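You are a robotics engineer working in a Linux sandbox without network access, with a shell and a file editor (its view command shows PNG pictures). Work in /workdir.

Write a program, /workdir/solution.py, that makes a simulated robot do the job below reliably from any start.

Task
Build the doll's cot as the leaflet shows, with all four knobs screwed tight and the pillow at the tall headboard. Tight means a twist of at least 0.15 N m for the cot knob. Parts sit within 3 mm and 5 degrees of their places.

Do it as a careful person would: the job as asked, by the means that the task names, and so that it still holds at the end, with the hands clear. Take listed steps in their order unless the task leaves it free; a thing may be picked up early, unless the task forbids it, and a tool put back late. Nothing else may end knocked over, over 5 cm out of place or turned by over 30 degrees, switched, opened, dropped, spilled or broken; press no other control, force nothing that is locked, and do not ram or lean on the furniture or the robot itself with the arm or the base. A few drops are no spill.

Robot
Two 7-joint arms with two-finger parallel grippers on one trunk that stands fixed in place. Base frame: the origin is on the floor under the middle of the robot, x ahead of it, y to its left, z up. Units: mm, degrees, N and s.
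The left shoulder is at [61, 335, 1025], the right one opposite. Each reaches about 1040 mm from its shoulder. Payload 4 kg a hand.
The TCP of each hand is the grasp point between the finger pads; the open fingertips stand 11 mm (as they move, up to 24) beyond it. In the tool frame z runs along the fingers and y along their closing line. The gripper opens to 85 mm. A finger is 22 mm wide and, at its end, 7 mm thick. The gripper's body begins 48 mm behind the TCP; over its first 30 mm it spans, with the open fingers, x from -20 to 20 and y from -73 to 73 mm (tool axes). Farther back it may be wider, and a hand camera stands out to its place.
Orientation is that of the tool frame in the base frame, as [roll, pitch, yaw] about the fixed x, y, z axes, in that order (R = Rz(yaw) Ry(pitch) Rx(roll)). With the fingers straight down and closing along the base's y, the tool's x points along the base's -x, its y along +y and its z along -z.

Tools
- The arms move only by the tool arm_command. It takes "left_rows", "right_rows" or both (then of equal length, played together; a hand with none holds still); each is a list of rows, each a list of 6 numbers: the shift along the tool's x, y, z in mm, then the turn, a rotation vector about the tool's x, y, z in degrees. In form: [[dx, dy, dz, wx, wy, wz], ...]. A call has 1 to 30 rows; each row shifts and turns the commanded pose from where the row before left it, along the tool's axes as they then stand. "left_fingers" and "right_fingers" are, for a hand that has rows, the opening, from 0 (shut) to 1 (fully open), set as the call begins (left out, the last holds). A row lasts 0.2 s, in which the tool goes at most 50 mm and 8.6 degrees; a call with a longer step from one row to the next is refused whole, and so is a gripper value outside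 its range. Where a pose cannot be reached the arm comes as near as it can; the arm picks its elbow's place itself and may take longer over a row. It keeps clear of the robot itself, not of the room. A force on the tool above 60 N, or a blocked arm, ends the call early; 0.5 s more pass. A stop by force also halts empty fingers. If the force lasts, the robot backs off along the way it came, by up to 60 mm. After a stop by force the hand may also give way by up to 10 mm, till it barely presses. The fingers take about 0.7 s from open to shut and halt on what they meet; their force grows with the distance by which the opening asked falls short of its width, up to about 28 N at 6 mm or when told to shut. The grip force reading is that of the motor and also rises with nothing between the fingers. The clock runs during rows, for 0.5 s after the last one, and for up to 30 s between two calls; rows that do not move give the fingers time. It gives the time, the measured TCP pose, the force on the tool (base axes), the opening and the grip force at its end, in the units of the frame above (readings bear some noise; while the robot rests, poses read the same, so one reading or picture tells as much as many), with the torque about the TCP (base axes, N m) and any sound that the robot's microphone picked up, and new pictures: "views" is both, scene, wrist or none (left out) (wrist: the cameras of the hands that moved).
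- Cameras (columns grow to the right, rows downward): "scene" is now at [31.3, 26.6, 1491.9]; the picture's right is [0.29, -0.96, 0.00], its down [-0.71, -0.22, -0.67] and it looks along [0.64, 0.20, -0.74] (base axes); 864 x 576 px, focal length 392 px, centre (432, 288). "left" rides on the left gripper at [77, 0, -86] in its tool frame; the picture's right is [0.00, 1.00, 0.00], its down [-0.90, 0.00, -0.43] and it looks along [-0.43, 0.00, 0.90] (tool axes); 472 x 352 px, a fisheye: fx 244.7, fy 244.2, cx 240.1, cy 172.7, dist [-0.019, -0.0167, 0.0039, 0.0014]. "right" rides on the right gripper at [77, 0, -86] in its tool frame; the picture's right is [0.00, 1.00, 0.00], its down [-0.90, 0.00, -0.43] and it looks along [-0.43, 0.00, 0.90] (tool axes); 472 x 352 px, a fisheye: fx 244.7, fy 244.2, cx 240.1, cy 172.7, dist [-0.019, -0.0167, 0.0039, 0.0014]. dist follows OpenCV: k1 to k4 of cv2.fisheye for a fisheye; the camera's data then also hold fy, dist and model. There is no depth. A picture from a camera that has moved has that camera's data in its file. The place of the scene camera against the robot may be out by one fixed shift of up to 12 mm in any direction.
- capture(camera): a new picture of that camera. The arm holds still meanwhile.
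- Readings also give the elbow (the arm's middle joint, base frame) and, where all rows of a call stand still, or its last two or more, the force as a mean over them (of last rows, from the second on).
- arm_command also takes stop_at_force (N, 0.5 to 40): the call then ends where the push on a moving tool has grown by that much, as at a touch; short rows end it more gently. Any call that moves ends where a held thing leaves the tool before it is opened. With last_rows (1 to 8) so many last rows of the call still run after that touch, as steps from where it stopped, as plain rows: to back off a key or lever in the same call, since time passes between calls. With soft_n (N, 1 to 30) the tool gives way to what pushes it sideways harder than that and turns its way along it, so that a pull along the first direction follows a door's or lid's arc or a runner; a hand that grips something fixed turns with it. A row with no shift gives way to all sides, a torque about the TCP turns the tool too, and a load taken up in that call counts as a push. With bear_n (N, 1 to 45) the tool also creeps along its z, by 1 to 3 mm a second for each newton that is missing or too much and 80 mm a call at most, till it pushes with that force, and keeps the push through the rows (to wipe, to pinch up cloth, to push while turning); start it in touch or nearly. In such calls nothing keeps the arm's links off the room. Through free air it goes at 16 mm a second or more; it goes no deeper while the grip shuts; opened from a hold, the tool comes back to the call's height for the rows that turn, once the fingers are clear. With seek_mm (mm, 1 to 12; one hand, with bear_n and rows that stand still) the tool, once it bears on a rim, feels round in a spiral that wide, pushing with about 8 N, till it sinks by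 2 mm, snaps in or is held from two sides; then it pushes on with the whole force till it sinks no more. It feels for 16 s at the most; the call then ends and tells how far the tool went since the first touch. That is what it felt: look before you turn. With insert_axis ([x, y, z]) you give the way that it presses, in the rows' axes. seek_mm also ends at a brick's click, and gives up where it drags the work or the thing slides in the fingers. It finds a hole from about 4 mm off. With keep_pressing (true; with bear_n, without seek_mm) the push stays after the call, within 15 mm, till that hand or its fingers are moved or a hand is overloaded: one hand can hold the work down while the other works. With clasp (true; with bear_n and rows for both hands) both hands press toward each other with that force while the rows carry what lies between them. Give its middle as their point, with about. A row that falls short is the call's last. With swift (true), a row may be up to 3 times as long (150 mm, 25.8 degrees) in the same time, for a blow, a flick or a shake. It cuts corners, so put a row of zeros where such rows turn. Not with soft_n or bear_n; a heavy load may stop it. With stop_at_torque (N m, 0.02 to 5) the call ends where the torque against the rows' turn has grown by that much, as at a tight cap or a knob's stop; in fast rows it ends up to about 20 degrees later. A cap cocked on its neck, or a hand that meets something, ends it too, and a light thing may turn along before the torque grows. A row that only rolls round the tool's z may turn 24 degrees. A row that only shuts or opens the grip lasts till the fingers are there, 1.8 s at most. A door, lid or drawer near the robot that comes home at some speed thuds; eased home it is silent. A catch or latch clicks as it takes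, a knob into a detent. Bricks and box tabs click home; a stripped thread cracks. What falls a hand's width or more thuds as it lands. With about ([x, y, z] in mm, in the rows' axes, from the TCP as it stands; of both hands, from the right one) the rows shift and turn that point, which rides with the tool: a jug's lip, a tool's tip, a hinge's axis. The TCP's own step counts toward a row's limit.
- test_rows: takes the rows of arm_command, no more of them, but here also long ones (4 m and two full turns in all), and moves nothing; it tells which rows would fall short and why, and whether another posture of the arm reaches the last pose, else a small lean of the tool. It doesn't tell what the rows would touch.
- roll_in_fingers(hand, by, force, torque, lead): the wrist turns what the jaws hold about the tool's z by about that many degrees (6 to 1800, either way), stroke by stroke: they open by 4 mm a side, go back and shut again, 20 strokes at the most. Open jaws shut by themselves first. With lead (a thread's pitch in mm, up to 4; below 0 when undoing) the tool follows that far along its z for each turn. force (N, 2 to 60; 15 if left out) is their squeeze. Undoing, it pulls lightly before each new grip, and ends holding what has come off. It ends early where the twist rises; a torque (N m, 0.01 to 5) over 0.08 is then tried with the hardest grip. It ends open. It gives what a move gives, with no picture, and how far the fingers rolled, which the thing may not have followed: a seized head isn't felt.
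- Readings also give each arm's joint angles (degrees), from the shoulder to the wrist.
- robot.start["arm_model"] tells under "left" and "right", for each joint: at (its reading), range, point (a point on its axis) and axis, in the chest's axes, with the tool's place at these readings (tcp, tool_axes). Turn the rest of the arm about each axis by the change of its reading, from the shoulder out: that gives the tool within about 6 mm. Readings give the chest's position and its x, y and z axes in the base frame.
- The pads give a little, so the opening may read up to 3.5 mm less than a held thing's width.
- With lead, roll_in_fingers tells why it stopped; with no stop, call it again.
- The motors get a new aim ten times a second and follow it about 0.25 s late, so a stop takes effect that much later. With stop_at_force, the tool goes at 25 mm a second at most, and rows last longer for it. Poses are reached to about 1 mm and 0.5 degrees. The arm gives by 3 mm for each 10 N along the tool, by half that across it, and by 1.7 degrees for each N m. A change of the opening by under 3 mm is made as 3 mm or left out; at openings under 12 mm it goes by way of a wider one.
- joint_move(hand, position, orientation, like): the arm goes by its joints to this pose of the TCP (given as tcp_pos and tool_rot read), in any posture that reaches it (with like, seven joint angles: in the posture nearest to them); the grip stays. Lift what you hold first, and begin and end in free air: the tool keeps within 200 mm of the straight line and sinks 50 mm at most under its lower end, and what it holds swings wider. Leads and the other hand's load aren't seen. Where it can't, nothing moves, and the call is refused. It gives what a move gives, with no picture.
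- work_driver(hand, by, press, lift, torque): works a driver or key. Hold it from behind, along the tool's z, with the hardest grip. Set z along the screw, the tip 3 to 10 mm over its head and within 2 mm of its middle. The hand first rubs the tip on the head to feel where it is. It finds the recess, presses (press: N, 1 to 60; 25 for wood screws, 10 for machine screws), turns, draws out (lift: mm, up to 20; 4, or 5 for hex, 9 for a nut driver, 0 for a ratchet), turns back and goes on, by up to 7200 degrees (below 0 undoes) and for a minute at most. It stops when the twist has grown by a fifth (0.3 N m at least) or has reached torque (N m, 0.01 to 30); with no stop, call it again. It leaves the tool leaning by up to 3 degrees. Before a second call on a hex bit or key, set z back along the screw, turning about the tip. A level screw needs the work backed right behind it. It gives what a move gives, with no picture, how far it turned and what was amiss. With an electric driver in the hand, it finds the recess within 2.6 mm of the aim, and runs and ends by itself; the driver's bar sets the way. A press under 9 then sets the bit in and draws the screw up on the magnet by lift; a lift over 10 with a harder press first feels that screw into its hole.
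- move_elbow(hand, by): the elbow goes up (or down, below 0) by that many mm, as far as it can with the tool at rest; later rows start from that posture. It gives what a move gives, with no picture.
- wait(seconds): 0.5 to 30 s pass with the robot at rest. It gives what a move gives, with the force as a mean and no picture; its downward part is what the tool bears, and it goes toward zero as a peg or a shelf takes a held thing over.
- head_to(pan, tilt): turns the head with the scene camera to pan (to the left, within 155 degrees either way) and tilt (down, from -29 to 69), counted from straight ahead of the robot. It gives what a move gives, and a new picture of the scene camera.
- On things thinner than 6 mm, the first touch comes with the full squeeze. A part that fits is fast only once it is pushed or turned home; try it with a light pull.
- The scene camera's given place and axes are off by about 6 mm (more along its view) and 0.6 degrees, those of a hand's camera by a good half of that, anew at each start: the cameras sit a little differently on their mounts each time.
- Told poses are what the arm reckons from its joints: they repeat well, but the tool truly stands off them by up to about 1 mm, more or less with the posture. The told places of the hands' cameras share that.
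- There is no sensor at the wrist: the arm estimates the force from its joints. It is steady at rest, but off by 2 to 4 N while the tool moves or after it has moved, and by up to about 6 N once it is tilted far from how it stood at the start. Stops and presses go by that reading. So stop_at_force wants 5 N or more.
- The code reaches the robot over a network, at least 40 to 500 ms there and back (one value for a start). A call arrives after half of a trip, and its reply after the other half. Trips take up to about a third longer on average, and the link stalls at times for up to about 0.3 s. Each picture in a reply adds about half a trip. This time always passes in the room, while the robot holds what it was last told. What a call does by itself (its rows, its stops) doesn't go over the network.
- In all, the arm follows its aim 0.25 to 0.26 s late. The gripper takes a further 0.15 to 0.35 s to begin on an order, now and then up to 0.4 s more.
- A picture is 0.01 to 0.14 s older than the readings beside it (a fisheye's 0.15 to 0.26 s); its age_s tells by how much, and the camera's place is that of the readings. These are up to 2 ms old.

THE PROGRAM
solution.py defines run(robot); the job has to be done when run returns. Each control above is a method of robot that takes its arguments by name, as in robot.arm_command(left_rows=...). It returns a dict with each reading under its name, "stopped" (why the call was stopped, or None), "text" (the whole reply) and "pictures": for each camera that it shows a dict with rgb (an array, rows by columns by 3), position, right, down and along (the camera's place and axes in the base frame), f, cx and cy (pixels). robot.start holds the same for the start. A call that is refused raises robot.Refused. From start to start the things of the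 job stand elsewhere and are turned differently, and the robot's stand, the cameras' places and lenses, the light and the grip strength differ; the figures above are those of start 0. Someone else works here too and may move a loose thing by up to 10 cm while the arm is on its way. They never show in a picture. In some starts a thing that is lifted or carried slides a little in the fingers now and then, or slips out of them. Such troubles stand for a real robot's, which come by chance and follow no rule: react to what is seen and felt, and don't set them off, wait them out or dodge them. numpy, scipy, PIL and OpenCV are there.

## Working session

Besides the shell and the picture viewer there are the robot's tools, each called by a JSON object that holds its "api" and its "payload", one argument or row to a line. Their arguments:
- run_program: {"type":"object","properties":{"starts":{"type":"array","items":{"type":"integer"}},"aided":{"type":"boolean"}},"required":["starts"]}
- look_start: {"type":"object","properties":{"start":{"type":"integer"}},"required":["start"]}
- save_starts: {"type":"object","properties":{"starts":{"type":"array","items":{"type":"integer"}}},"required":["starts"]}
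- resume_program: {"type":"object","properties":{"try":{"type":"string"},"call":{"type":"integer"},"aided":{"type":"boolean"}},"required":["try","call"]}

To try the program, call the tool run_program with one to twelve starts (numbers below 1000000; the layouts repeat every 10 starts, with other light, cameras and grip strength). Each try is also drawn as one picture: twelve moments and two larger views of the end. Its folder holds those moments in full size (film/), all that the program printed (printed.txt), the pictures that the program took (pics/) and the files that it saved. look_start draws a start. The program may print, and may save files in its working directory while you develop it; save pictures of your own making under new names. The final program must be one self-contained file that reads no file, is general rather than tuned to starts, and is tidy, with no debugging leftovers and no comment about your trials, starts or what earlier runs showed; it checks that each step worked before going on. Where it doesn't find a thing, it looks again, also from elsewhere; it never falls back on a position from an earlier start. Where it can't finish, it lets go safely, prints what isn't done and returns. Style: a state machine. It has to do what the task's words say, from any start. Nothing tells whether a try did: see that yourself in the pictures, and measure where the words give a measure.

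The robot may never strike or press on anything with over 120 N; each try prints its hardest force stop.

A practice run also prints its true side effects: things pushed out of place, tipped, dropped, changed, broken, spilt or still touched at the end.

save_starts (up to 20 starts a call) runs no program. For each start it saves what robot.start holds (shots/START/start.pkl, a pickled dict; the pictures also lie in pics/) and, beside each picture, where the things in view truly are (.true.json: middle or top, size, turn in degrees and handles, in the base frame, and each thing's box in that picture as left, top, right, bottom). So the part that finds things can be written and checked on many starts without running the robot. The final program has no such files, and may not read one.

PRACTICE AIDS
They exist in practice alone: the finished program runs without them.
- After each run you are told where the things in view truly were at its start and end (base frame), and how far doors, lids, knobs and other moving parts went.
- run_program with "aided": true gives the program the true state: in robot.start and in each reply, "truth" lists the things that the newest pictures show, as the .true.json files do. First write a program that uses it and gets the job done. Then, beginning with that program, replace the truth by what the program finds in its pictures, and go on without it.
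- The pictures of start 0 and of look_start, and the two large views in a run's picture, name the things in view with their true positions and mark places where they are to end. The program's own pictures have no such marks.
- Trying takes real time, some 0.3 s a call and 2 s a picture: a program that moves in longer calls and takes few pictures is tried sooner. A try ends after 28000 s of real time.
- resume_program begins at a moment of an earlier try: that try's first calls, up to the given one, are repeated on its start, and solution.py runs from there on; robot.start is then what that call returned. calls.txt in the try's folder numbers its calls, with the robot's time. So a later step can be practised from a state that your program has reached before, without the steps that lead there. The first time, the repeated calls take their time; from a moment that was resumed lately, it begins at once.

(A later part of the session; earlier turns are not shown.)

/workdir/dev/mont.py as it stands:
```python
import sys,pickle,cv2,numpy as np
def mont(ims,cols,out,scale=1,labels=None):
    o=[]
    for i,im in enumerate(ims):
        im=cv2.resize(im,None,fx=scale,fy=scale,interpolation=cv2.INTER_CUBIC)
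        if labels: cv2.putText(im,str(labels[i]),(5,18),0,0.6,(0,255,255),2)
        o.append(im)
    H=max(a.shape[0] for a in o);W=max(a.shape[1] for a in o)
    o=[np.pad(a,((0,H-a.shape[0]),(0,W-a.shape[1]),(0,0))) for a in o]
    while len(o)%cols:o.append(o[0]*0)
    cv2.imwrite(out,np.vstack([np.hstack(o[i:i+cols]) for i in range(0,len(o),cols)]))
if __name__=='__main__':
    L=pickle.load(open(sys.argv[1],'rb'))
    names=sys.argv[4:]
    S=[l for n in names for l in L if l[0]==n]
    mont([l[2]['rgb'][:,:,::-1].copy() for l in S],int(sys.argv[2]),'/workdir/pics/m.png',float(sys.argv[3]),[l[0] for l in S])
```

```bash
cd /workdir && cat src/20_vision.py src/30_arm.py
```

```text
# ---------------------------------------------------------------- seeing

# For each colour: weights on red, green and blue (each over the table's) and the least step that is an edge.
TINTS = {"white": ((0.55, -1, 0.45), 0.07), "pink": ((1, -1, 0), 0.2),
         "yellow": ((1, 0, -1), 0.2), "brown": ((1, -1, 0), 0.1), "wood": ((1, 0, -1), 0.15),
         "black": ((0, -1, 0), 0.2)}
CELL = 2.0


class View:
    """One picture and the pose of the camera that took it."""

    def __init__(self, picture, pose):
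        self.rgb, self.pose = np.asarray(picture["rgb"]), pose
        self.focal = np.array([picture["f"], picture["fy"]], float)
        self.centre = np.array([picture["cx"], picture["cy"]], float)
        self.dist = picture["dist"]

    @property
    def eye(self):
        return at(self.pose)

    def within(self, T):
        """The same picture, with the camera's pose given in the frame T."""
        other = copy(self)
        other.pose = inv(T) @ self.pose
        return other

    def bulge(self, t):
        return 1 + sum(k * t ** (2 * i + 2) for i, k in enumerate(self.dist))

    def project(self, points):
        q = (np.asarray(points, float) - self.eye) @ self.pose[:3, :3]
        r = norm(q[..., :2]) + 1e-9
        t = np.minimum(np.arctan2(r, q[..., 2]), 1.5)
        return q[..., :2] * (t * self.bulge(t) / r)[..., None] * self.focal + self.centre

    def ray(self, pixels):
        m = (np.asarray(pixels, float) - self.centre) / self.focal
        t = r = norm(m)[..., None] + 1e-9
        for _ in range(8):
            t = r / self.bulge(t)
        return np.concatenate([m * np.sin(t) / r, np.cos(t)], -1) @ self.pose[:3, :3].T

    def hit(self, pixels, z):
        ray = self.ray(pixels)
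        return self.eye + ray * (z - self.eye[2]) / ray[..., 2:]

    def sample(self, image, points):
        uv = self.project(points).astype(np.float32)
        grid = uv.reshape(-1, uv.shape[-2], 2)
        return cv2.remap(image.astype(np.float32), grid, None, cv2.INTER_LINEAR).reshape(uv.shape[:-1])

    @cached_property
    def levels(self):
        """Each channel over that of the green table, which takes out the light and the colour cast."""
        soft = cv2.blur(self.rgb.astype(np.float32), (5, 5))
        red, green, blue = np.moveaxis(soft, 2, 0)
        table = (green > 1.02 * red) & (green > 1.1 * blue) & (green > 70) & (green < 250)
        if table.sum() < 300:
            raise Trouble("the table is not in view")
        return (self.rgb + np.float32(1)) / np.median(soft[table], axis=0)

    @cached_property
    def masks(self):
        red, green, blue = np.moveaxis(np.log(cv2.GaussianBlur(self.levels, (0, 0), 0.8)), 2, 0)
        a, b = red - green, blue - green
        dark = (np.maximum(red, green) < -0.8).astype(np.uint8)
        dark = cv2.morphologyEx(dark, cv2.MORPH_OPEN, np.ones((7, 7), np.uint8))
        return {"clear": cv2.dilate(dark, np.ones((7, 7), np.uint8)) == 0,
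                "table": np.hypot(a, b) < 0.09,
                "white": (a + b > 0.15) & (b > 0) & (a < 0.33) & (green > -0.25),
                "blue": (b - a > 0.12) & (b > 0.15) & (green > -0.1),
                "pink": (a > 0.36) & (b > 0.08),
                "yellow": (a - b > 0.22) & (a < 0.32) & (green > -0.05),
                "brown": (a > 0.2) & (a - b > 0.3) & (green < 0.05)}

    @cached_property
    def spots(self):
        """The middles of small dark holes in bright faces."""
        grey = self.levels.mean(2)
        face = cv2.morphologyEx(grey, cv2.MORPH_CLOSE, cv2.getStructuringElement(cv2.MORPH_ELLIPSE, (21, 21)))
        depth = 1 - grey / face
        count, labels, boxes, _ = cv2.connectedComponentsWithStats(((depth > 0.33) & (face > 0.85)).astype(np.uint8))
        found = [(-99.0, -99.0)]
        for i in range(1, count):
            x, y, w, h, area = boxes[i]
            if area < 4 or max(w, h) > 19 or area < 0.5 * w * h or min(x, y) < 1:
                continue
            box = np.s_[y - 1:y + h + 1, x - 1:x + w + 1]
            weight = cv2.dilate((labels[box] == i).astype(np.uint8), np.ones((3, 3), np.uint8))
            m = cv2.moments(weight * np.clip(depth[box] - 0.1, 0, 0.35))
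            found.append((x - 1 + m["m10"] / m["m00"], y - 1 + m["m01"] / m["m00"]))
        return np.array(found)

    def holes(self, points, reach):
        """For holes expected at these points: which are seen within reach, and at what pixels."""
        gaps = norm(self.project(points)[:, None] - self.spots)
        return gaps.min(1) < reach * self.focal[0] / norm(points - self.eye), self.spots[gaps.argmin(1)]

    def steps(self, colour, points, ways, outs, reach):
        """How far along outs the colour ends (NaN where it does not), and which points can be seen at all."""
        weights, least = TINTS[colour]
        pixel = np.median(norm(points - self.eye)) / self.focal[0]
        s = np.arange(-np.ceil(2 * reach / pixel) - 5, np.ceil(2 * reach / pixel) + 6) * pixel / 2
        lines = points[:, None] + outs[:, None] * s[:, None]
        tint = self.levels @ np.float32(weights)
        profile = np.mean([self.sample(tint, lines + k * ways[:, None]) for k in (-1.5, 0, 1.5)], axis=0)
        clear = self.sample(self.masks["clear"] | (colour == "black"), lines)[:, 4:-4] > 0.99
        total = np.cumsum(np.pad(profile, ((0, 0), (1, 0))), axis=1)
        drop = ((total[:, 4:-5] - total[:, :-9]) - (total[:, 9:] - total[:, 5:-4])) / 4
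        s = s[4:-4]
        best = (drop * clear * (1 - 0.4 * (s / s[-1]) ** 2))[:, 1:-1].argmax(1) + 1
        rows = np.arange(len(points))
        before, peak, after = (drop[rows, best + k] for k in (-1, 0, 1))
        bend = np.minimum(before - 2 * peak + after, -1e-6)
        offset = s[best] + np.clip((before - after) / (2 * bend), -1, 1) * pixel / 2
        return np.where((peak > least) & clear[rows, best], offset, np.nan), clear[:, len(s) // 2]

    def plan(self, image, low, high, z):
        """The image as seen from straight above, on the level z: rows run along x, columns along y."""
        x, y = np.meshgrid(np.arange(low[0], high[0], CELL), np.arange(low[1], high[1], CELL), indexing="ij")
        return self.sample(image, np.stack([x, y, 0 * x + z], -1))

    def search(self, part, low, high, z, count=1):
        """The best matches of the part's plan with its middle between low and high, as (score, pose)."""
        half = int(max(norm(p).max() for p in part.plan) / CELL) + 8
        low, high = np.subtract(low, half * CELL), np.add(high, (half + 1) * CELL)
        plan = self.plan(np.where(self.masks[part.colour], 1.0, -1.0) * self.masks["clear"], low, high, z)
        yaws = np.arange(0, part.period, 3.0 if part is RAIL else 6.0)
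        scores = []
        for yaw in yaws:
            inside = drawn(part, yaw, half)
            gap = cv2.distanceTransform(1 - inside, cv2.DIST_L2, 3) * CELL
            ring = (gap > 5) & (gap < 13)
            scores.append(cv2.matchTemplate(plan, np.float32(inside / inside.sum() - ring / ring.sum()) / 2, cv2.TM_CCORR))
        best, which = np.max(scores, axis=0), np.argmax(scores, axis=0)
        found = []
        for _ in range(count):
            i, j = np.unravel_index(best.argmax(), best.shape)
            yaw = yaws[which[i, j]]
            found.append((best[i, j], flat(*(low + CELL * (np.array([i, j]) + half)), z, yaw)))
            taken = cv2.dilate(drawn(part, yaw, half), np.ones((7, 7), np.uint8))
            wide = np.pad(best, half)
            wide[i:i + 2 * half + 1, j:j + 2 * half + 1][taken > 0] = -1
            best = wide[half:-half, half:-half]
        return found


def drawn(part, yaw, half):
    image = np.zeros((2 * half + 1, 2 * half + 1), np.uint8)
    for polygon in part.plan:
        cells = polygon @ turn(z=yaw)[:2, :2].T / CELL + half
        cv2.fillPoly(image, [np.int32(cells[:, ::-1] * 16)], 1, shift=4)
    return image


def fit(views, part, pose, free=(0, 1, 5), holes=None, reaches=(8, 5, 3, 2, 2)):
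    """Moves the pose, along the free ones of its own six ways, till the part's outline and holes meet the pictures.

    Gives the pose and the share of the outline in view that lies on an edge.
    """
    holes = part.holes if holes is None else np.reshape(holes, (-1, 3))
    free, support = list(free), 0.0
    for reach in reaches:
        rows, edges, visible = [], [], 0
        for view in views:
            R, eye = pose[:3, :3], place(inv(pose), view.eye)
            p, way, out = part.outline(eye)
            gap, clear = view.steps(part.colour, place(pose, p), way @ R.T, out @ R.T, reach)
            seen = ~np.isnan(gap)
            visible += clear.sum()
            pixel = norm(p - eye) / view.focal[0]
            rows.append(np.c_[p, out, gap, 0.3 + 0.4 * pixel][seen])
            edges += [True] * seen.sum()
            if len(holes):
                seen, spots = view.holes(place(pose, holes), reach)
                for hole, ray in zip(holes[seen], view.ray(spots[seen]) @ R):
                    across = aimed(hole, ray, (1, 0.3, 0.2))[:3, :2].T
                    rows.append([[*hole, *a, a @ (eye - hole), 0.25] for a in across])
                    edges += [False] * 2
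        rows = np.vstack(rows)
        if len(rows) < 8:
            return pose, 0.0
        p, out, gap, noise = rows[:, :3], rows[:, 3:6], rows[:, 6], rows[:, 7]
        A = np.c_[out, np.radians(np.cross(p, out))][:, free]
        step = np.zeros(6)
        for spread in (reach, reach / 2, 1, 1):
            miss = (gap - A @ step[free]) / noise
            weight = 1 / noise ** 2 / (1 + (miss / max(spread, 1)) ** 2)
            step[free] = np.linalg.solve(A.T * weight @ A + 0.01 * np.eye(len(free)), A.T * weight @ gap)
        pose = pose @ twist(step)
        support = (np.abs(gap - A @ step[free]) < 0.5 + 2 * noise)[edges].sum() / max(visible, 12)
    return pose, support


# ---------------------------------------------------------------- moving

STILL = [[0.0] * 6]
MOUNT = aimed((77, 0, -86), (-0.43, 0, 0.9028), (0, 1, 0))   # the hand's camera, in the tool's frame
SIGHT = np.array([-sin(10), 0.0, cos(10)])   # the middle of what the fingers leave free of its picture
TIP = 23.5                              # shut fingertips, beyond the TCP
UPPER_ARM, FOREARM, HAND = 420.8, 314.4, 309.3
MIRROR = np.diag([1.0, -1.0, 1.0, 1.0])


class Link:
    """The robot, with its newest readings."""

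    def __init__(self, robot):
        self.robot, self.readings = robot, robot.start

    def call(self, name, **arguments):
        try:
            reply = getattr(self.robot, name)(**arguments)
        except self.robot.Refused as why:
            raise Trouble(f"{name} was refused: {why}")
        if "t" in reply:
            self.readings = reply
        return reply


class Arm:
    def __init__(self, link, side):
        self.link, self.side = link, side
        self.sign = 1 if side == "left" else -1
        self.shoulder = np.array([60.0, 330.0 * self.sign, 1025.0])
        self.mount = MOUNT

    def read(self, name):
        return self.link.readings[f"{self.side}_{name}"]

    @property
    def pose(self):
        return frame(self.read("tcp_pos"), Rotation.from_euler("xyz", self.read("tool_rot"), degrees=True).as_matrix())

    @property
    def opening(self):
        return self.read("opening")

    def stretch(self, T):
        return norm(place(T, [0, 0, -HAND]) - self.shoulder)

    def joints(self, T):
        """The joint angles for this pose with the elbow up."""
        wrist = place(T, [0, 0, -HAND]) - self.shoulder
        if self.sign < 0:
            T, wrist = MIRROR @ T @ MIRROR, wrist * [1, -1, 1]
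        way, span = unit(wrist), np.clip(norm(wrist), 240, 734)
        near = (UPPER_ARM ** 2 - FOREARM ** 2 + span ** 2) / (2 * span)
        upper = way * near + unit(UP - way * way[2]) * np.sqrt(UPPER_ARM ** 2 - near ** 2)
        fore = unit(way * span - upper)
        hinge, bend = unit(np.cross(UP, way)), np.cross(fore, T[:3, 2])
        return [-heading(way), angle(UP, upper), 0.0, angle(upper, fore),
                heading([bend @ hinge, bend @ np.cross(fore, hinge)]), angle(fore, T[:3, 2]),
                heading([-bend @ T[:3, 1], -bend @ T[:3, 0]])]

    def reaches(self, T, span=695):
        joints = self.joints(T)
        return self.stretch(T) < span and 12 < joints[5] < 108 and abs(joints[6]) < 165

    def rows(self, rows, fingers=None, **options):
        """Plays the rows; gives why they were stopped, if they were."""
        if fingers is not None:
            options[f"{self.side}_fingers"] = float(np.clip(fingers / 85, 0, 1))
        for i in range(0, len(rows), 30):
            options[f"{self.side}_rows"] = np.array(rows[i:i + 30], float).tolist()
            stopped = self.link.call("arm_command", **options)["stopped"]
            if stopped:
                return stopped

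    def path(self, A, B, step=48.0):
        """Rows along the straight line from A to B; the hand rolls the way that its last joint allows."""
        swing = unit(np.cross(A[:3, 2], B[:3, 2])) * angle(A[:3, 2], B[:3, 2])
        roll = untwist(inv(turn(*swing) @ A) @ B)[5]

        def poses(n):
            return [frame(at(A) + k * (at(B) - at(A)), (turn(*swing * k) @ A @ turn(z=roll * k))[:3, :3])
                    for k in np.linspace(0, 1, n + 1)]

        if abs(roll) > 30:
            last = np.unwrap([self.read("joint angles")[6]] + [self.joints(T)[6] for T in poses(12)], period=360)[-1]
            if abs(last) > 185:
                roll -= 360 * np.sign(last) * self.sign
        line = poses(int(max(norm(at(B) - at(A)) / step, np.hypot(norm(swing), roll) / 8.4)) + 1)
        return [untwist(inv(a) @ b) for a, b in zip(line, line[1:])]

    def move(self, *poses, fingers=None, step=48.0, rest=0):
        """Through free air, by way of these poses."""
        rows, last = [], self.pose
        for T in poses:
            rows += self.path(last, T, step) + STILL
            last = T
        stopped = self.rows(rows[:-1] + STILL * rest, fingers)
        if stopped:
            raise Trouble(f"the {self.side} hand was stopped: {stopped}")
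        if norm(at(self.pose) - at(last)) > 20:
            raise Trouble(f"the {self.side} hand did not get there")

    def settle(self, T, within=0.35):
        """Comes to T as exactly as the joints' friction lets it."""
        for _ in range(4):
            miss = untwist(inv(self.pose) @ T)
            if norm(miss[:3]) < within and norm(miss[3:]) < 0.7 * within:
                break
            self.move(T, rest=1)

    def slide(self, way, step=48.0, **options):
        """Shifts the commanded pose by way, given in the base frame."""
        n = int(norm(np.asarray(way, float)) / step) + 1
        return self.rows([np.r_[np.asarray(way) @ self.pose[:3, :3] / n, 0, 0, 0]] * n, **options)

    def feel(self, way, force=8, step=4.0):
        """Goes that way till it touches; tells whether it did."""
        return bool(self.slide(way, step, stop_at_force=force))

    def grip(self, width):
        self.rows(STILL, width)

    def holds(self, width, slack=2.5):
        return abs(self.opening - width) < slack and self.read("grasp_force") > 10

    def swing(self, T):
        """By the joints to T, with the elbow up again."""
        self.link.call("joint_move", hand=self.side, position=at(T).tolist(), like=[float(j) for j in self.joints(T)],
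                       orientation=Rotation.from_matrix(T[:3, :3]).as_euler("xyz", degrees=True).tolist())

    def viewpoint(self, target, distance, yaw=0.0, least=0):
        """The most upright pose in reach from which the camera sees the target from that distance."""
        out = unit((np.asarray(target, float) - self.shoulder) * [1, 1, 0])
        for lean in range(least, 65, 5):
            T = aimed((0, 0, 0), out * sin(lean) - UP * cos(lean), (cos(yaw), sin(yaw), 0))
            T[:3, 3] = target - place(T, at(MOUNT) + distance * SIGHT)
            if self.stretch(T) < 680:
                break
        return T

    def view(self):
        reply = self.link.call("arm_command", views="wrist", **{f"{self.side}_rows": STILL})
        return View(reply["pictures"][self.side], self.pose @ self.mount)


def room(T, opening, points):
    """How far the hand at T stays from these points."""
    tip = TIP - 13 * (opening / 85) ** 2.5
    boxes = np.array([[-11, 11, opening / 2 + 11, tip - 38, tip], [-20, 20, opening / 2 + 30, tip - 55, tip - 30],
                      [-20, 20, 73, -90, tip - 55], [-45, 45, 45, -300, -78], [0, 110, 50, -140, -65]])
    x, y, z = place(inv(T), points).T[:, :, None]
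    outside = [np.maximum(boxes[:, 0] - x, x - boxes[:, 1]), np.abs(y) - boxes[:, 2],
               np.maximum(boxes[:, 3] - z, z - boxes[:, 4])]
    return norm(np.maximum(np.stack(outside, -1), 0)).min(initial=99.0)
```

```bash
cd /workdir && cat src/40_job.py src/50_states.py
```

```text
# ---------------------------------------------------------------- finding and handling things

BENCH_LOW, BENCH_HIGH = (490, -230), (940, 680)   # where the kit is looked for
WIDTHS = {"rail": 16.0, "knob": 24.0, "pillow": 44.0}


class Bench:
    """The two arms and what is known of the things on the table."""

    def __init__(self, robot):
        self.link = Link(robot)
        self.left, self.right = Arm(self.link, "left"), Arm(self.link, "right")
        self.table = 740.0
        self.loose = {RAIL: [], KNOB: [], PILLOW: [], FOOTBOARD: [], HEADBOARD: []}
        self.rack = self.cot = None
        self.racked = list(RACK_HOLES)
        self.boards, self.spindles, self.rails, self.knobs = [], [], [], []

    def other(self, arm):
        return self.right if arm is self.left else self.left

    def level(self, part):
        return self.table + part.height

    # ------------------------------------------------------------ getting about

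    def home(self, arm):
        T = down((440, 470 if arm is self.left else -330, 1080))
        if norm(at(arm.pose) - at(T)) > 10:
            if arm.pose[2, 3] < self.table + 240:
                arm.move(shift(z=self.table + 250 - arm.pose[2, 3]) @ arm.pose)
            arm.swing(T)

    def travel(self, arm, T, hang=0.0, fingers=None):
        """To T, over the top of all that stands on the table; hang is how far a load reaches below the fingers."""
        def raised(P):
            return shift(z=max(0.0, self.table + 195 + hang - P[2, 3])) @ P

        here = arm.pose
        if apart(here, T) < 12 and norm(untwist(inv(here) @ T)[3:]) < 10:
            arm.move(T, fingers=fingers)
        elif fingers is None or abs(fingers - arm.opening) < 3:
            arm.move(raised(here), raised(T), T)
        else:
            arm.move(raised(here))
            arm.move(raised(T), T, fingers=fingers)

    def obstacles(self, but=None):
        """Points on all that is known to stand on the table."""
        points = [place(self.rack, np.add(self.racked or np.zeros((0, 3)), [0, 0, z])) for z in (30, 60, 94)]
        points.append(place(self.rack, RACK.edges[:, :3]))
        points.append(place(self.cot, np.r_[BASE.edges[:, :3], BASE.edges[:, :3] * [0.8, 0.7, 0] + MATTRESS_TOP * UP]))
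        for board in self.boards:
            points.append(place(self.cot @ board.seat, board.edges[:, :3]))
            points.append(place(self.cot @ board.seat, [[x, STUD_TOP + 15, 0] for x in (-ROW_Y, ROW_Y)]))
        points += [place(self.cot, [[x, y, z] for z in (30, 60, RAIL_TOP)]) for x, y in self.spindles]
        for part, poses in self.loose.items():
            shape = part.edges[:, :3] if len(part.edges) else np.c_[part.plan[0], np.zeros(len(part.plan[0]))]
            points += [place(T, shape) for T in poses if but is None or apart(T, but) > 12]
        return np.vstack(points)

    # ------------------------------------------------------------ looking

    def spot(self, views, part, low=BENCH_LOW, high=BENCH_HIGH, count=1):
        """Up to count poses of this kind of part, the surest first."""
        found = []
        for view in views:
            for score, T in view.search(part, low, high, self.level(part), count + 1):
                if score > 0.45:
                    T, support = fit([view], part, T)
                    if support > 0.45:
                        found.append((score * min(support, 1), T))
        poses = []
        for _, T in sorted(found, key=lambda f: -f[0]):
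            if all(np.abs(place(inv(P), at(T))[:2] / np.abs(part.plan[0]).max(0)).max() > 1.4 for P in poses):
                poses.append(T)
        return poses[:count]

    def look(self, arm, target, distance, yaw=0.0, lean=0, fingers=None):
        self.travel(arm, arm.viewpoint(np.r_[target[:2], self.table], distance, yaw, lean), fingers=fingers)
        return arm.view()

    def find(self, arm, part, near, count=1):
        """Looks for the part round where it was last seen, from one side after another."""
        for yaw, reach in ((0, 130), (-70, 130), (70, 200), (0, 350)):
            view = self.look(arm, at(near), 280 + reach, yaw)
            found = self.spot([view], part, at(near)[:2] - reach, at(near)[:2] + reach, count)
            if found:
                T = min(found, key=lambda T: apart(T, near))
                turns = round((yaw_of(near) - yaw_of(T)) / part.period)
                return T @ turn(z=turns * part.period)
        raise Trouble(f"the {part.name} is not found")

    def free_holes(self):
        taken = self.spindles + [(board.end * POST_X, y) for board in self.boards for y in (-ROW_Y, ROW_Y)]
        return [hole for hole in BASE.holes if tuple(hole[:2]) not in taken]

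    def check_cot(self, arm, view):
        """Measures the cot anew; tells whether it still stood where it was thought to."""
        T, support = fit([view], BASE, self.cot, holes=self.free_holes())
        if support < 0.5 or apart(T, self.cot) > 9:
            self.cot = self.find(arm, BASE, self.cot)
            return False
        moved, self.cot = untwist(inv(self.cot) @ T), T
        return norm(moved[:2]) < 4 and abs(moved[5]) < 1.5

    def hover(self, arm, goal, hang=0.0, fingers=None):
        """Brings the hand to a pose given in the cot's frame, and measures the cot from there."""
        for _ in range(4):
            self.travel(arm, self.cot @ goal, hang, fingers)
            view = arm.view()
            if self.check_cot(arm, view):
                return view
        raise Trouble("the cot does not stay where it was seen")

    def free_spot(self, view, part, wish, margin):
        """The pose nearest to wish where the part would lie on bare table, with that margin round it."""
        half = int((norm(part.plan[0]).max() + margin) / CELL) + 2
        need = cv2.distanceTransform(1 - drawn(part, yaw_of(wish), half), cv2.DIST_L2, 3) * CELL <= margin
        low = at(wish)[:2] - 150 - half * CELL
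        bare = view.plan(view.masks["table"] & view.masks["clear"], low, at(wish)[:2] + 150 + half * CELL, self.table)
        cells = np.argwhere(cv2.matchTemplate(1 - bare, np.float32(need), cv2.TM_CCORR) < 4)
        spots = low + CELL * (cells + half)
        for x, y in spots[np.argsort(norm(spots - at(wish)[:2]))][::5]:
            if self.left.stretch(down((x, y, self.table + 150))) < 690:
                return flat(x, y, self.level(part), yaw_of(wish))
        raise Trouble(f"there is no free place for the {part.name}")

    # ------------------------------------------------------------ taking and putting down

    def best_grasp(self, arm, pose, grasps, opening):
        """Of (cost, tool pose in the part's frame), the one in reach that suits best and has room."""
        points, best = self.obstacles(but=pose), None
        for cost, G in grasps:
            T = pose @ G
            if arm.reaches(T, 705) and arm.reaches(T @ shift(z=-60), 715):
                gap = min(room(T @ shift(z=-back), opening, points) for back in (0, 30))
                cost += 6 * max(0, 12 - gap) + 0.3 * max(0, arm.stretch(T) - 670) + abs(arm.joints(T)[6]) / 30
                if best is None or cost < best[0]:
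                    best = cost, G

    def take(self, arm, part, index, grasps, opening, width):
        """Takes a loose part off the table, after a last look from close by; gives its pose in the hand."""
        poses = self.loose[part]
        self.home(self.other(arm))
        for _ in range(4):
            G = self.best_grasp(arm, poses[index], grasps, opening)
            if G is None:
                raise Trouble(f"the {part.name} is out of the {arm.side} hand's reach")
            self.travel(arm, poses[index] @ G @ shift(z=-55), fingers=opening)
            T, support = fit([arm.view()], part, poses[index])
            if support < 0.55 or apart(T, poses[index]) > 9:
                poses[index] = self.find(arm, part, poses[index])
                continue
            poses[index] = T
            break
        else:
            raise Trouble(f"the {part.name} does not stay where it was seen")
        goal = T @ G
        arm.move(goal @ shift(z=-28))
        arm.settle(goal @ shift(z=-28), 0.6)
        if arm.feel(at(goal) - at(arm.pose), 9) and norm(at(goal) - at(arm.pose)) > 2.5:
            arm.move(goal @ shift(z=-55))
            raise Trouble(f"the fingers met something over the {part.name}")
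        arm.settle(goal, 0.7)
        arm.grip(0)
        if not arm.holds(width, 3 + width / 10):
            arm.grip(opening)
            arm.move(goal @ shift(z=-55))
            raise Trouble(f"the {part.name} is not between the fingers")
        poses.pop(index)
        held = inv(arm.pose) @ T
        held[1, 3] = inv(G)[1, 3]
        arm.move(shift(z=30) @ arm.pose, step=20)
        return held

    def put_down(self, arm, part, held, pose):
        goal = pose @ inv(held)
        self.travel(arm, shift(z=12) @ goal, hang=10)
        arm.feel(at(goal) - at(arm.pose) - 0.5 * UP, 7, 2.0)
        arm.grip(arm.opening + 16)
        arm.move(goal @ shift(z=-50))
        self.loose[part].append(pose)


# ---------------------------------------------------------------- the job

LEAN = 18.0   # the hand that sets a board leans by this in the board's plane, for reach


def crown_grasp(board, depth):
    """The hand astride the board's crown, in the board's frame."""
    s = board.end
    return aimed((-3 * s, board.top - depth, 0), (s * sin(LEAN), -cos(LEAN), 0), (s, 0, 0))


def leg_grasps():
    """The fingers on either side of a lying board's leg, just short of the panel and of the table."""
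    grasps = []
    for lean in (25, 15, 35, 5, 45):
        corner = 10.2 + max(0.0, 22 * sin(lean) - 10.5) * cos(lean) / sin(lean)
        way = np.array([0, sin(lean), -cos(lean)])
        for x in (-ROW_Y, ROW_Y):
            tip = np.array([x, corner - 11 * cos(lean), -6.5 + 11 * sin(lean)])
            grasps.append((abs(lean - 23), aimed(tip - TIP * way, way, (0, 1, 0))))
    return grasps


def top_grasps(tip, yaws, leans=(0,)):
    """The hand from above with its fingertips at that height in the part's frame."""
    return [(abs(lean), flat(0, 0, tip + 11 * abs(sin(lean)), yaw) @ turn(y=-lean) @ down((0, 0, TIP)))
            for yaw in yaws for lean in leans]


class Job(Bench):
    def __init__(self, robot):
        super().__init__(robot)
        self.state = "survey"

    def step(self):
        self.state = getattr(self, self.state)()

    def run(self):
        while self.state:
            self.step()

    # ------------------------------------------------------------ before the first step

    def survey(self):
        for arm in (self.right, self.left):
            self.home(arm)
        views = [self.look(arm, (730, 200 + 190 * arm.sign), 520, 0, 25, 85) for arm in (self.right, self.left)]
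        base = self.spot(views, BASE)
        if not base:
            raise Trouble("the base is not found")
        self.cot = base[0]
        tools = [view.pose @ inv(arm.mount) for view, arm in zip(views, (self.right, self.left))]
        heights = self.calibrate(self.left, ((300, 0, 10), (270, 80, 0), (270, -80, 0)))
        heights += self.calibrate(self.right, ((300, 0, 0), (300, 60, 0), (300, -50, 0)))
        self.table = np.median(heights) - PLATE_TOP
        self.cot[2, 3] = self.level(BASE)
        if not -110 < wrap(yaw_of(self.cot) - 135) < 90:
            self.cot = self.cot @ turn(z=180)
        if wrap(yaw_of(self.cot) - 135) < -90:
            self.cot = self.cot @ turn(z=180)
        for view, tool, arm in zip(views, tools, (self.right, self.left)):
            view.pose = tool @ arm.mount
        for part, count in ((RAIL, 2), (KNOB, 4), (PILLOW, 1), (FOOTBOARD, 1), (HEADBOARD, 1)):
            self.loose[part] = self.spot(views, part, count=count)
            if len(self.loose[part]) < count:
                raise Trouble(f"a {part.name} is not found")
        rack = self.spot(views, RACK)
        if not rack:
            raise Trouble("the rack is not found")
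        self.rack = rack[0]
        self.note(self.table, {p.name: [(*at(T)[:2].round().tolist(), round(yaw_of(T))) for T in v] for p, v in self.loose.items()}, at(self.rack), at(self.cot), yaw_of(self.cot))
        return "park_rails"

    def calibrate(self, arm, stands):
        """Finds how the camera truly sits: its place by the open pads, its tilt by the level base."""
        self.home(self.other(arm))
        shots = [(self.look(arm, at(self.cot), *stand, fingers=85), arm.pose) for stand in stands]
        for _ in range(3):
            for view, _ in shots:
                view.pose = arm.mount
            pads, support = fit([view for view, _ in shots], PADS, np.eye(4), (0, 1, 2, 5))
            mount, bases = inv(pads) @ arm.mount, []
            for view, tool in shots:
                view.pose = tool @ mount
                T, share = fit([view], BASE, self.cot, range(6), reaches=(12, 6, 3, 2, 2))
                if share > 0.7 and angle(T[:3, 2], UP) < 2.5:
                    bases.append((T, np.degrees(np.cross(T[:3, 2], UP)) @ view.pose[:3, :3]))
            if support < 0.5 or len(bases) < 2:
                raise Trouble(f"the {arm.side} camera could not be set")
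            arm.mount = mount @ turn(*np.mean([tilt for _, tilt in bases], axis=0))
        self.note(arm.side, untwist(inv(MOUNT) @ arm.mount), [T[2, 3].round(1) for T, _ in bases])
        self.cot = flat(*at(bases[-1][0]), yaw_of(bases[-1][0]))
        return [T[2, 3] for T, _ in bases]

    def site(self):
        """Where the cot is built: the left hand reaches all of it upright, and the rack is clear of it."""
        return flat(615, min(265.0, self.rack[1, 3] - 240), self.level(BASE), 90)

    def drag_path(self):
        """Poses of the base on its way to the site: toward the robot first, so that it has room to turn."""
        site, swing = self.site(), wrap(90 - yaw_of(self.cot))
        middle = at(site) + [np.clip(self.cot[0, 3] - site[0, 3], 0, abs(swing)), 0, 0]
        return ([flat(*p, yaw_of(self.cot)) for p in along(at(self.cot), middle, 8)]
                + [flat(*middle, a[0]) for a in along([yaw_of(self.cot)], [yaw_of(self.cot) + swing], 2.5)]
                + [flat(*p, 90) for p in along(middle, at(site), 8)] + [site])

    def in_the_way(self, part, margin):
        shape = np.c_[part.plan[0], np.zeros(len(part.plan[0]))] if part is not RAIL else part.holes
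        path = self.drag_path()
        return [i for i, T in enumerate(self.loose[part])
                if min(norm(np.maximum(np.abs(place(inv(B) @ T, shape)[:, :2]) - [134, 78], 0)).min() for B in path) < margin]

    def park_rails(self):
        """Lays the rails that are where the cot is to be built beyond the rack."""
        blocking = self.in_the_way(RAIL, 50)
        if not blocking:
            return "park_knobs"
        arm = self.left
        self.home(self.right)
        wish = flat(self.rack[0, 3] - 70, self.rack[1, 3] + 235, 0, 90)
        pose = self.free_spot(self.look(arm, at(wish) + [40, 0, 0], 400, 0, 15, 85), RAIL, wish, 24)
        held = self.take(arm, RAIL, blocking[0], top_grasps(-5, (0, 180)), 36, 16)
        self.put_down(arm, RAIL, held, pose @ turn(z=0 if held[0, 0] > 0 else 180))
        return "park_rails"

    def ferry(self, part, index, wish, grasps, opening):
        """Moves a small part to bare table near wish, with whichever hand reaches both places."""
        pose = self.loose[part][index]
        arm = self.right if self.best_grasp(self.right, pose, grasps, opening) is not None else self.left
        self.home(self.other(arm))
        goal = self.free_spot(self.look(arm, at(wish), 360, 0, 15, 85), part, wish, 28)
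        held = self.take(arm, part, index, grasps, opening, WIDTHS[part.name])
        options = [goal @ turn(z=a) for a in np.arange(0, 360, max(part.period, 15))]
        goal = min(options, key=lambda T: abs(arm.joints(T @ inv(held))[6]) / 3 + arm.stretch(T @ inv(held)))
        self.put_down(arm, part, held, goal)

    def park_knobs(self):
        blocking = self.in_the_way(KNOB, 25)
        if not blocking:
            return "footboard"
        self.ferry(KNOB, blocking[0], flat(560, 10, 0), top_grasps(-9, range(0, 360, 15), (0, 10, 20)), 40)
        return "park_knobs"

    # ------------------------------------------------------------ step 2: the boards

    def footboard(self):
        self.held = self.fetch_board(FOOTBOARD, self.right, self.left)
        return "set_footboard"

    def set_footboard(self):
        self.set_board(FOOTBOARD, self.left, self.held)
        return "press_footboard"

    def press_footboard(self):
        self.press_board(FOOTBOARD, self.left)
        return "bring_near"

    def headboard(self):
        self.held = self.fetch_board(HEADBOARD, self.left, self.right)
        return "set_headboard"

    def set_headboard(self):
        self.set_board(HEADBOARD, self.right, self.held)
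        return "press_headboard"

    def press_headboard(self):
        self.press_board(HEADBOARD, self.right)
        return "spindle"

    def fetch_board(self, board, giver, taker):
        """One hand lifts the board by a leg and the other takes it by the crown; gives its pose in that hand."""
        held = self.take(giver, board, 0, leg_grasps(), 34, 16)
        rise = 53 - angle(held[:3, 2], -UP) / 2
        s = taker.sign
        station = aimed((640, -10 - 50 * s, self.table + 130), (0, -s * sin(rise), cos(rise)), (s, 0, 0))
        self.travel(giver, station @ inv(held), hang=30)
        pose, support = fit([giver.view()], board, giver.pose @ held, range(6), reaches=(14, 8, 5, 3, 2, 2))
        if support < 0.4:
            raise Trouble(f"the {board.name} is not seen in the hand")
        G = crown_grasp(board, 22)
        taker.move(pose @ G @ shift(z=-130), pose @ G @ shift(z=-55), fingers=40)
        taker.settle(pose @ G @ shift(z=-55), 0.8)
        if taker.feel(at(pose @ G) - at(taker.pose), 9):
            raise Trouble(f"the {taker.side} hand met the {board.name}")
        taker.grip(0)
        if not taker.holds(8):
            raise Trouble(f"the {taker.side} hand has not got the {board.name}")
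        giver.grip(36)
        back = giver.pose @ shift(z=-60)
        sight = np.array([0, s * cos(68), -sin(68)])
        stand = aimed((0, 0, 0), sight, (0, s, 0)) @ turn(y=6)
        stand[:3, 3] = place(pose, [0, 45, 0]) - 220 * sight - place(stand, at(MOUNT))
        giver.move(back, stand)
        held, support = fit([giver.view().within(taker.pose)], board, inv(G), reaches=(12, 8, 5, 3, 2, 2))
        self.note(board.name, 'in hand', untwist(G @ held), support)
        if support < 0.4:
            raise Trouble(f"the {board.name} is not seen in the hand")
        self.home(giver)
        return held

    def set_board(self, board, arm, held):
        seat = board.seat
        arm.move(shift(z=70) @ arm.pose)
        for _ in range(2):
            view = self.hover(arm, shift(z=DOWEL + 14) @ seat @ inv(held), hang=board.top - 20)
        seen, support = fit([view.within(arm.pose)], board, held, (0, 2), reaches=(5, 3, 2, 2))
        self.note('own view', untwist(inv(held) @ seen), support)
        held = seen
        goal = self.cot @ seat @ inv(held)
        arm.move(shift(z=DOWEL + 3) @ goal)
        arm.settle(shift(z=DOWEL + 3) @ goal)
        for force in (8, 8, 8):
            touched = arm.feel((goal[2, 3] - arm.pose[2, 3] - 3) * UP, force, 1.5)
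            self.note('push', touched, at(arm.pose) - at(goal), arm.read('force'))
            if arm.pose[2, 3] < goal[2, 3] + 1:
                break
        view = arm.view()
        seen, support = fit([view.within(arm.pose)], board, held, (0, 1, 2), reaches=(5, 3, 2, 2))
        self.note('after', untwist(inv(held) @ seen), support, untwist(inv(self.cot @ seat) @ arm.pose @ seen))
        arm.grip(30)
        arm.move(arm.pose @ shift(z=-60))
        self.boards.append(board)

    def press_board(self, board, arm):
        s = board.end
        lean = next((a for a in range(0, 40, 5) if arm.reaches(self.cot @ board.seat @ aimed(
            (0, board.top + 40, 0), (s * sin(a), -cos(a), 0), (0, 0, 1)), 690)), 35)
        way = np.array([s * sin(lean), -cos(lean), 0])
        tips = [board.seat @ aimed([0, board.top + 7 * sin(lean), 0] - TIP * way, way, (0, 0, side)) for side in (1, -1)]
        goal = min(tips, key=lambda T: abs(arm.joints(self.cot @ T)[6]))
        self.hover(arm, shift(z=25) @ goal, fingers=0)
        goal = self.cot @ goal
        arm.move(shift(z=14) @ goal)
        arm.feel(-25 * UP, 8, 3.0)
        self.note('touch', at(arm.pose) - at(goal), arm.read('force'))
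        arm.feel(-22 * UP, 28, 2.0)
        self.note('press', at(arm.pose) - at(goal), arm.read('force'))
        arm.view()
        arm.move(shift(z=40) @ goal)

    def bring_near(self):
        """Slides the base to the site by its footboard."""
        arm, grasp = self.left, FOOTBOARD.seat @ crown_grasp(FOOTBOARD, 32)
        miss = untwist(inv(self.site()) @ self.cot)
        if norm(miss[:2]) < 14 and abs(miss[5]) < 5:
            self.press_board(FOOTBOARD, arm)
            return "headboard"
        self.hover(arm, grasp @ shift(z=-65), fingers=30)
        arm.move(self.cot @ grasp @ shift(z=-60))
        if arm.feel(at(self.cot @ grasp) - at(arm.pose), 9):
            raise Trouble("the hand met the footboard")
        arm.grip(0)
        if not arm.holds(8):
            raise Trouble("the footboard is not between the fingers")
        path = [arm.pose] + [B @ inv(self.cot) @ arm.pose for B in self.drag_path()]
        arm.rows([untwist(inv(a) @ b) for a, b in zip(path, path[1:])])
        self.cot = self.site()
        arm.grip(30)
        arm.move(arm.pose @ shift(z=-70))
        self.cot = self.find(arm, BASE, self.cot)
        return "bring_near"

    # ------------------------------------------------------------ step 3: the spindles

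    def spindle(self):
        arm = self.left
        todo = [(x, y) for y in (-ROW_Y, ROW_Y) for x in SPINDLE_X if (x, y) not in self.spindles]
        if not todo:
            return "rail"
        self.home(self.right)
        grasp = down((0, 0, 82), 0 if self.rack[1, 0] > 0 else 180)
        hole = self.racked[0]
        self.travel(arm, self.rack @ shift(*hole) @ shift(z=45) @ grasp, fingers=26)
        self.rack, support = fit([arm.view()], RACK, self.rack)
        goal = self.rack @ shift(*hole) @ grasp
        arm.settle(shift(z=40) @ goal, 0.6)
        if arm.feel(at(goal) - at(arm.pose), 9):
            raise Trouble("the fingers met a spindle")
        arm.settle(goal, 0.6)
        arm.grip(0)
        if not arm.holds(11.7):
            raise Trouble("no spindle is between the fingers")
        self.racked.pop(0)
        held = inv(arm.pose) @ goal @ inv(grasp)
        held[1, 3] = 0
        held = held @ turn(z=-yaw_of(held))
        arm.move(shift(z=25) @ arm.pose, step=15)
        seat = shift(*todo[0], 0)
        view = self.hover(arm, shift(z=PIN + 16) @ seat @ inv(held), hang=60)
        seen, support = fit([view.within(arm.pose)], COLLAR, held, (0, 1))
        self.note('spindle', untwist(inv(held) @ seen), support)
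        goal = self.cot @ seat @ inv(seen)
        arm.move(shift(z=PIN + 2.5) @ goal)
        arm.settle(shift(z=PIN + 2.5) @ goal)
        touched = arm.feel((goal[2, 3] - arm.pose[2, 3] - 3) * UP, 8, 2.0)
        self.note('push', touched, at(arm.pose) - at(goal), arm.read('force'))
        if arm.pose[2, 3] > goal[2, 3] + 3:
            raise Trouble("the spindle is not in")
        arm.grip(26)
        arm.move(shift(z=50) @ arm.pose)
        self.spindles.append(todo[0])
        return "spindle"

    def rail(self):
        return None
```

```bash
cd /workdir && cat dev/tail.py dev/tr.sh dev/m.py dev/v.py
```

```text
# ================================================================ dev harness
import pickle, sys, traceback, time
np.set_printoptions(precision=2, suppress=True, linewidth=200)
LOG, DEV = [], dict(n=0, truth=[])
_call = Link.call
def where_from():
    f, names = sys._getframe(2), []
    while f and len(names) < 7:
        if f.f_code.co_name not in ('rows', 'run', '<listcomp>', '<module>', 'dev_run'): names.append(f.f_code.co_name)
        if f.f_code.co_name == 'run': break
        f = f.f_back
    return '<'.join(names)
def dev_call(self, name, **a):
    DEV['n'] += 1
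    r = _call(self, name, **a)
    src = where_from()
    if r.get('truth') is not None and r.get('pictures'): DEV['truth'] = r['truth']
    q = self.readings
    with open('trace.txt', 'a') as f:
        side = a.get('hand') or a.get('camera') or ('left' if 'left_rows' in a else 'right')
        s = side if side != 'scene' else 'left'
        opts = {k: v for k, v in a.items() if not k.endswith('_rows') and k not in ('hand', 'position', 'orientation', 'like', 'camera')}
        extra = {k: v for k, v in r.items() if not k.startswith(('stopped', 'left j', 'right j', 'left_', 'right_', 'chest', 'head', 'text', 'truth', 'pictures')) and k != 't'}
        print(DEV['n'], q['t'], side[0], name[:5], src, opts or '', 'p', q[s + '_tcp_pos'], 'r', q[s + '_tool_rot'], 'F', q[s + '_force'], 'M', q[s + '_torque'], 'op', q[s + '_opening'], q[s + '_grasp_force'],
              'j', [round(j) for j in q[s + '_joint angles']], r.get('stopped') or '', extra or '', file=f)
        if r.get('pictures') and r.get('truth'):
            print('     truth', ' '.join(f"{t['name'][4:8]}({t['centre'][0]:.0f},{t['centre'][1]:.0f},{t['centre'][2]:.0f})@{t.get('yaw')}/{t.get('tilt')}" for t in r['truth'] if t['name'].startswith('cot')), file=f)
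    for cam, pic in (r.get('pictures') or {}).items():
        with open('log.pkl', 'ab') as f:
            pickle.dump((DEV['n'], src, cam, dict(pic), {k: v for k, v in q.items() if k not in ('pictures', 'arm_model')}, r.get('truth')), f)
    return r
Link.call = dev_call
def note(self, *a):
    print(f"[{DEV['n']} {self.link.readings['t']}]", *a)
    with open('trace.txt', 'a') as f: print('  ##', *a, file=f)
Job.note = note
class P(pickle.Pickler):
    def persistent_id(self, o): return [k for k, v in globals().items() if v is o][0] if isinstance(o, Part) else None
class U(pickle.Unpickler):
    def persistent_load(self, k): return globals()[k]
_step = Job.step
def dev_step(self):
    snapshot(self); self.note('==', self.state)
    return _step(self)
Job.step = dev_step
_fit = fit
def fit(views, part, pose, *a, **k):
    T, s = _fit(views, part, pose, *a, **k)
    with open('trace.txt', 'a') as f: print(f'     fit {part.name} s={s:.2f} at {at(T)} yaw {yaw_of(T):.2f} d {untwist(inv(pose) @ T)}', file=f)
    return T, s
def snapshot(job):
    d = {k: v for k, v in job.__dict__.items() if k not in ('link', 'left', 'right')}
    d['arms'] = [{k: v for k, v in a.__dict__.items() if k != 'link'} for a in (job.left, job.right)]
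    with open('states.pkl', 'ab') as f: P(f).dump((DEV['n'], d))
def restore(job, run, call):
    f = open(f'/workdir/runs/{run}/states.pkl', 'rb'); best = None
    while True:
        try: n, d = U(f).load()
        except EOFError: break
        if n <= call: best = (n, d)
    print('restored state of call', best[0])
    d = best[1]; l, r = d.pop('arms'); job.left.__dict__.update(l); job.right.__dict__.update(r); job.__dict__.update(d)
    DEV['n'] = call
def run(robot):
    job = Job(robot)
    try:
        dev_run(job)
    except Exception:
        traceback.print_exc(file=sys.stdout)
    snapshot(job)
#!/bin/bash
# tr.sh RUN from to : compact trace
awk -v a=$2 -v b=$3 '/^[0-9]+ /{n=$1} n>=a&&n<=b' /workdir/runs/$1*/trace.txt | sed -E 's/ arm_c / /; s/<step<dev_step//; s/<dev_step//; s/<step//; s/ r \[[^]]*\] F/ F/; s/ M \[[^]]*\]//; s/spin\((580|620),[0-9]+,798\)@[-0-9.]+\/0 ?//g; s/(left|right)_//g' | cut -c1-${4:-250}
exec(open('/workdir/dev/v.py').read())
L=load(sys.argv[1]); ns=[]
for a in sys.argv[4:]:
    if '-' in a: lo,hi=map(int,a.split('-')); ns+=[n for n in L if lo<=n<=hi]
    else: ns.append(int(a))
mont([L[n][3]['rgb'][:,:,::-1].copy() for n in ns],int(sys.argv[2]),'/workdir/pics/m.png',float(sys.argv[3]),[f"{n} {'<'.join(L[n][1].split('<')[1:3])}" for n in ns])
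import pickle,glob,sys,json
import numpy as np
np.set_printoptions(precision=2,suppress=True,linewidth=170)
for f in sorted(glob.glob('/workdir/src/*.py')): exec(compile(open(f).read(),f,'exec'))
sys.path.insert(0,'/workdir/dev')
from mont import mont
def overlay(view,items,S=2):
    im=cv2.resize(np.ascontiguousarray(view.rgb[:,:,::-1]),None,fx=S,fy=S,interpolation=cv2.INTER_CUBIC)
    for part,T in items:
        p,w,o=part.outline(place(inv(T),view.eye))
        for pts,c in ((p,(0,0,255)),(part.holes,(0,255,255))):
            if len(pts):
                for u in view.project(place(T,pts)):
                    x,y=np.int32(np.round((u+.5)*S-.5))
                    if 0<=x<im.shape[1] and 0<=y<im.shape[0]: cv2.circle(im,(int(x),int(y)),1,c,-1)
    return im
def classes(view):
    m=view.masks; im=np.full(view.rgb.shape,90,np.uint8)
    for k,c in dict(table=(0,140,0),white=(255,255,255),blue=(255,150,100),pink=(180,80,255),yellow=(0,255,255),brown=(20,70,140)).items(): im[m[k]]=c
    im[~m['clear']]//=4
    return im
def load(run):
    f=open(glob.glob(f'/workdir/runs/{run}*/log.pkl')[0],'rb'); o={}
    while True:
        try: e=pickle.load(f)
        except EOFError: return o
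        o[e[0]]=e
class U(pickle.Unpickler):
    def persistent_load(self,k): return globals()[k]
def state(run,call=10**9):
    f=open(glob.glob(f'/workdir/runs/{run}*/states.pkl')[0],'rb'); best=None
    while True:
        try: n,d=U(f).load()
        except EOFError: return best
        if n<=call or best is None: best=d
def tool(e,side=None):
    side=side or e[2]
    return frame(e[4][side+'_tcp_pos'],Rotation.from_euler('xyz',e[4][side+'_tool_rot'],degrees=True).as_matrix())
def getview(L,n,st=None):
    e=L[n]
    return View(e[3],tool(e)@(MOUNT if st is None else st['arms'][e[2]=='right']['mount']))
```

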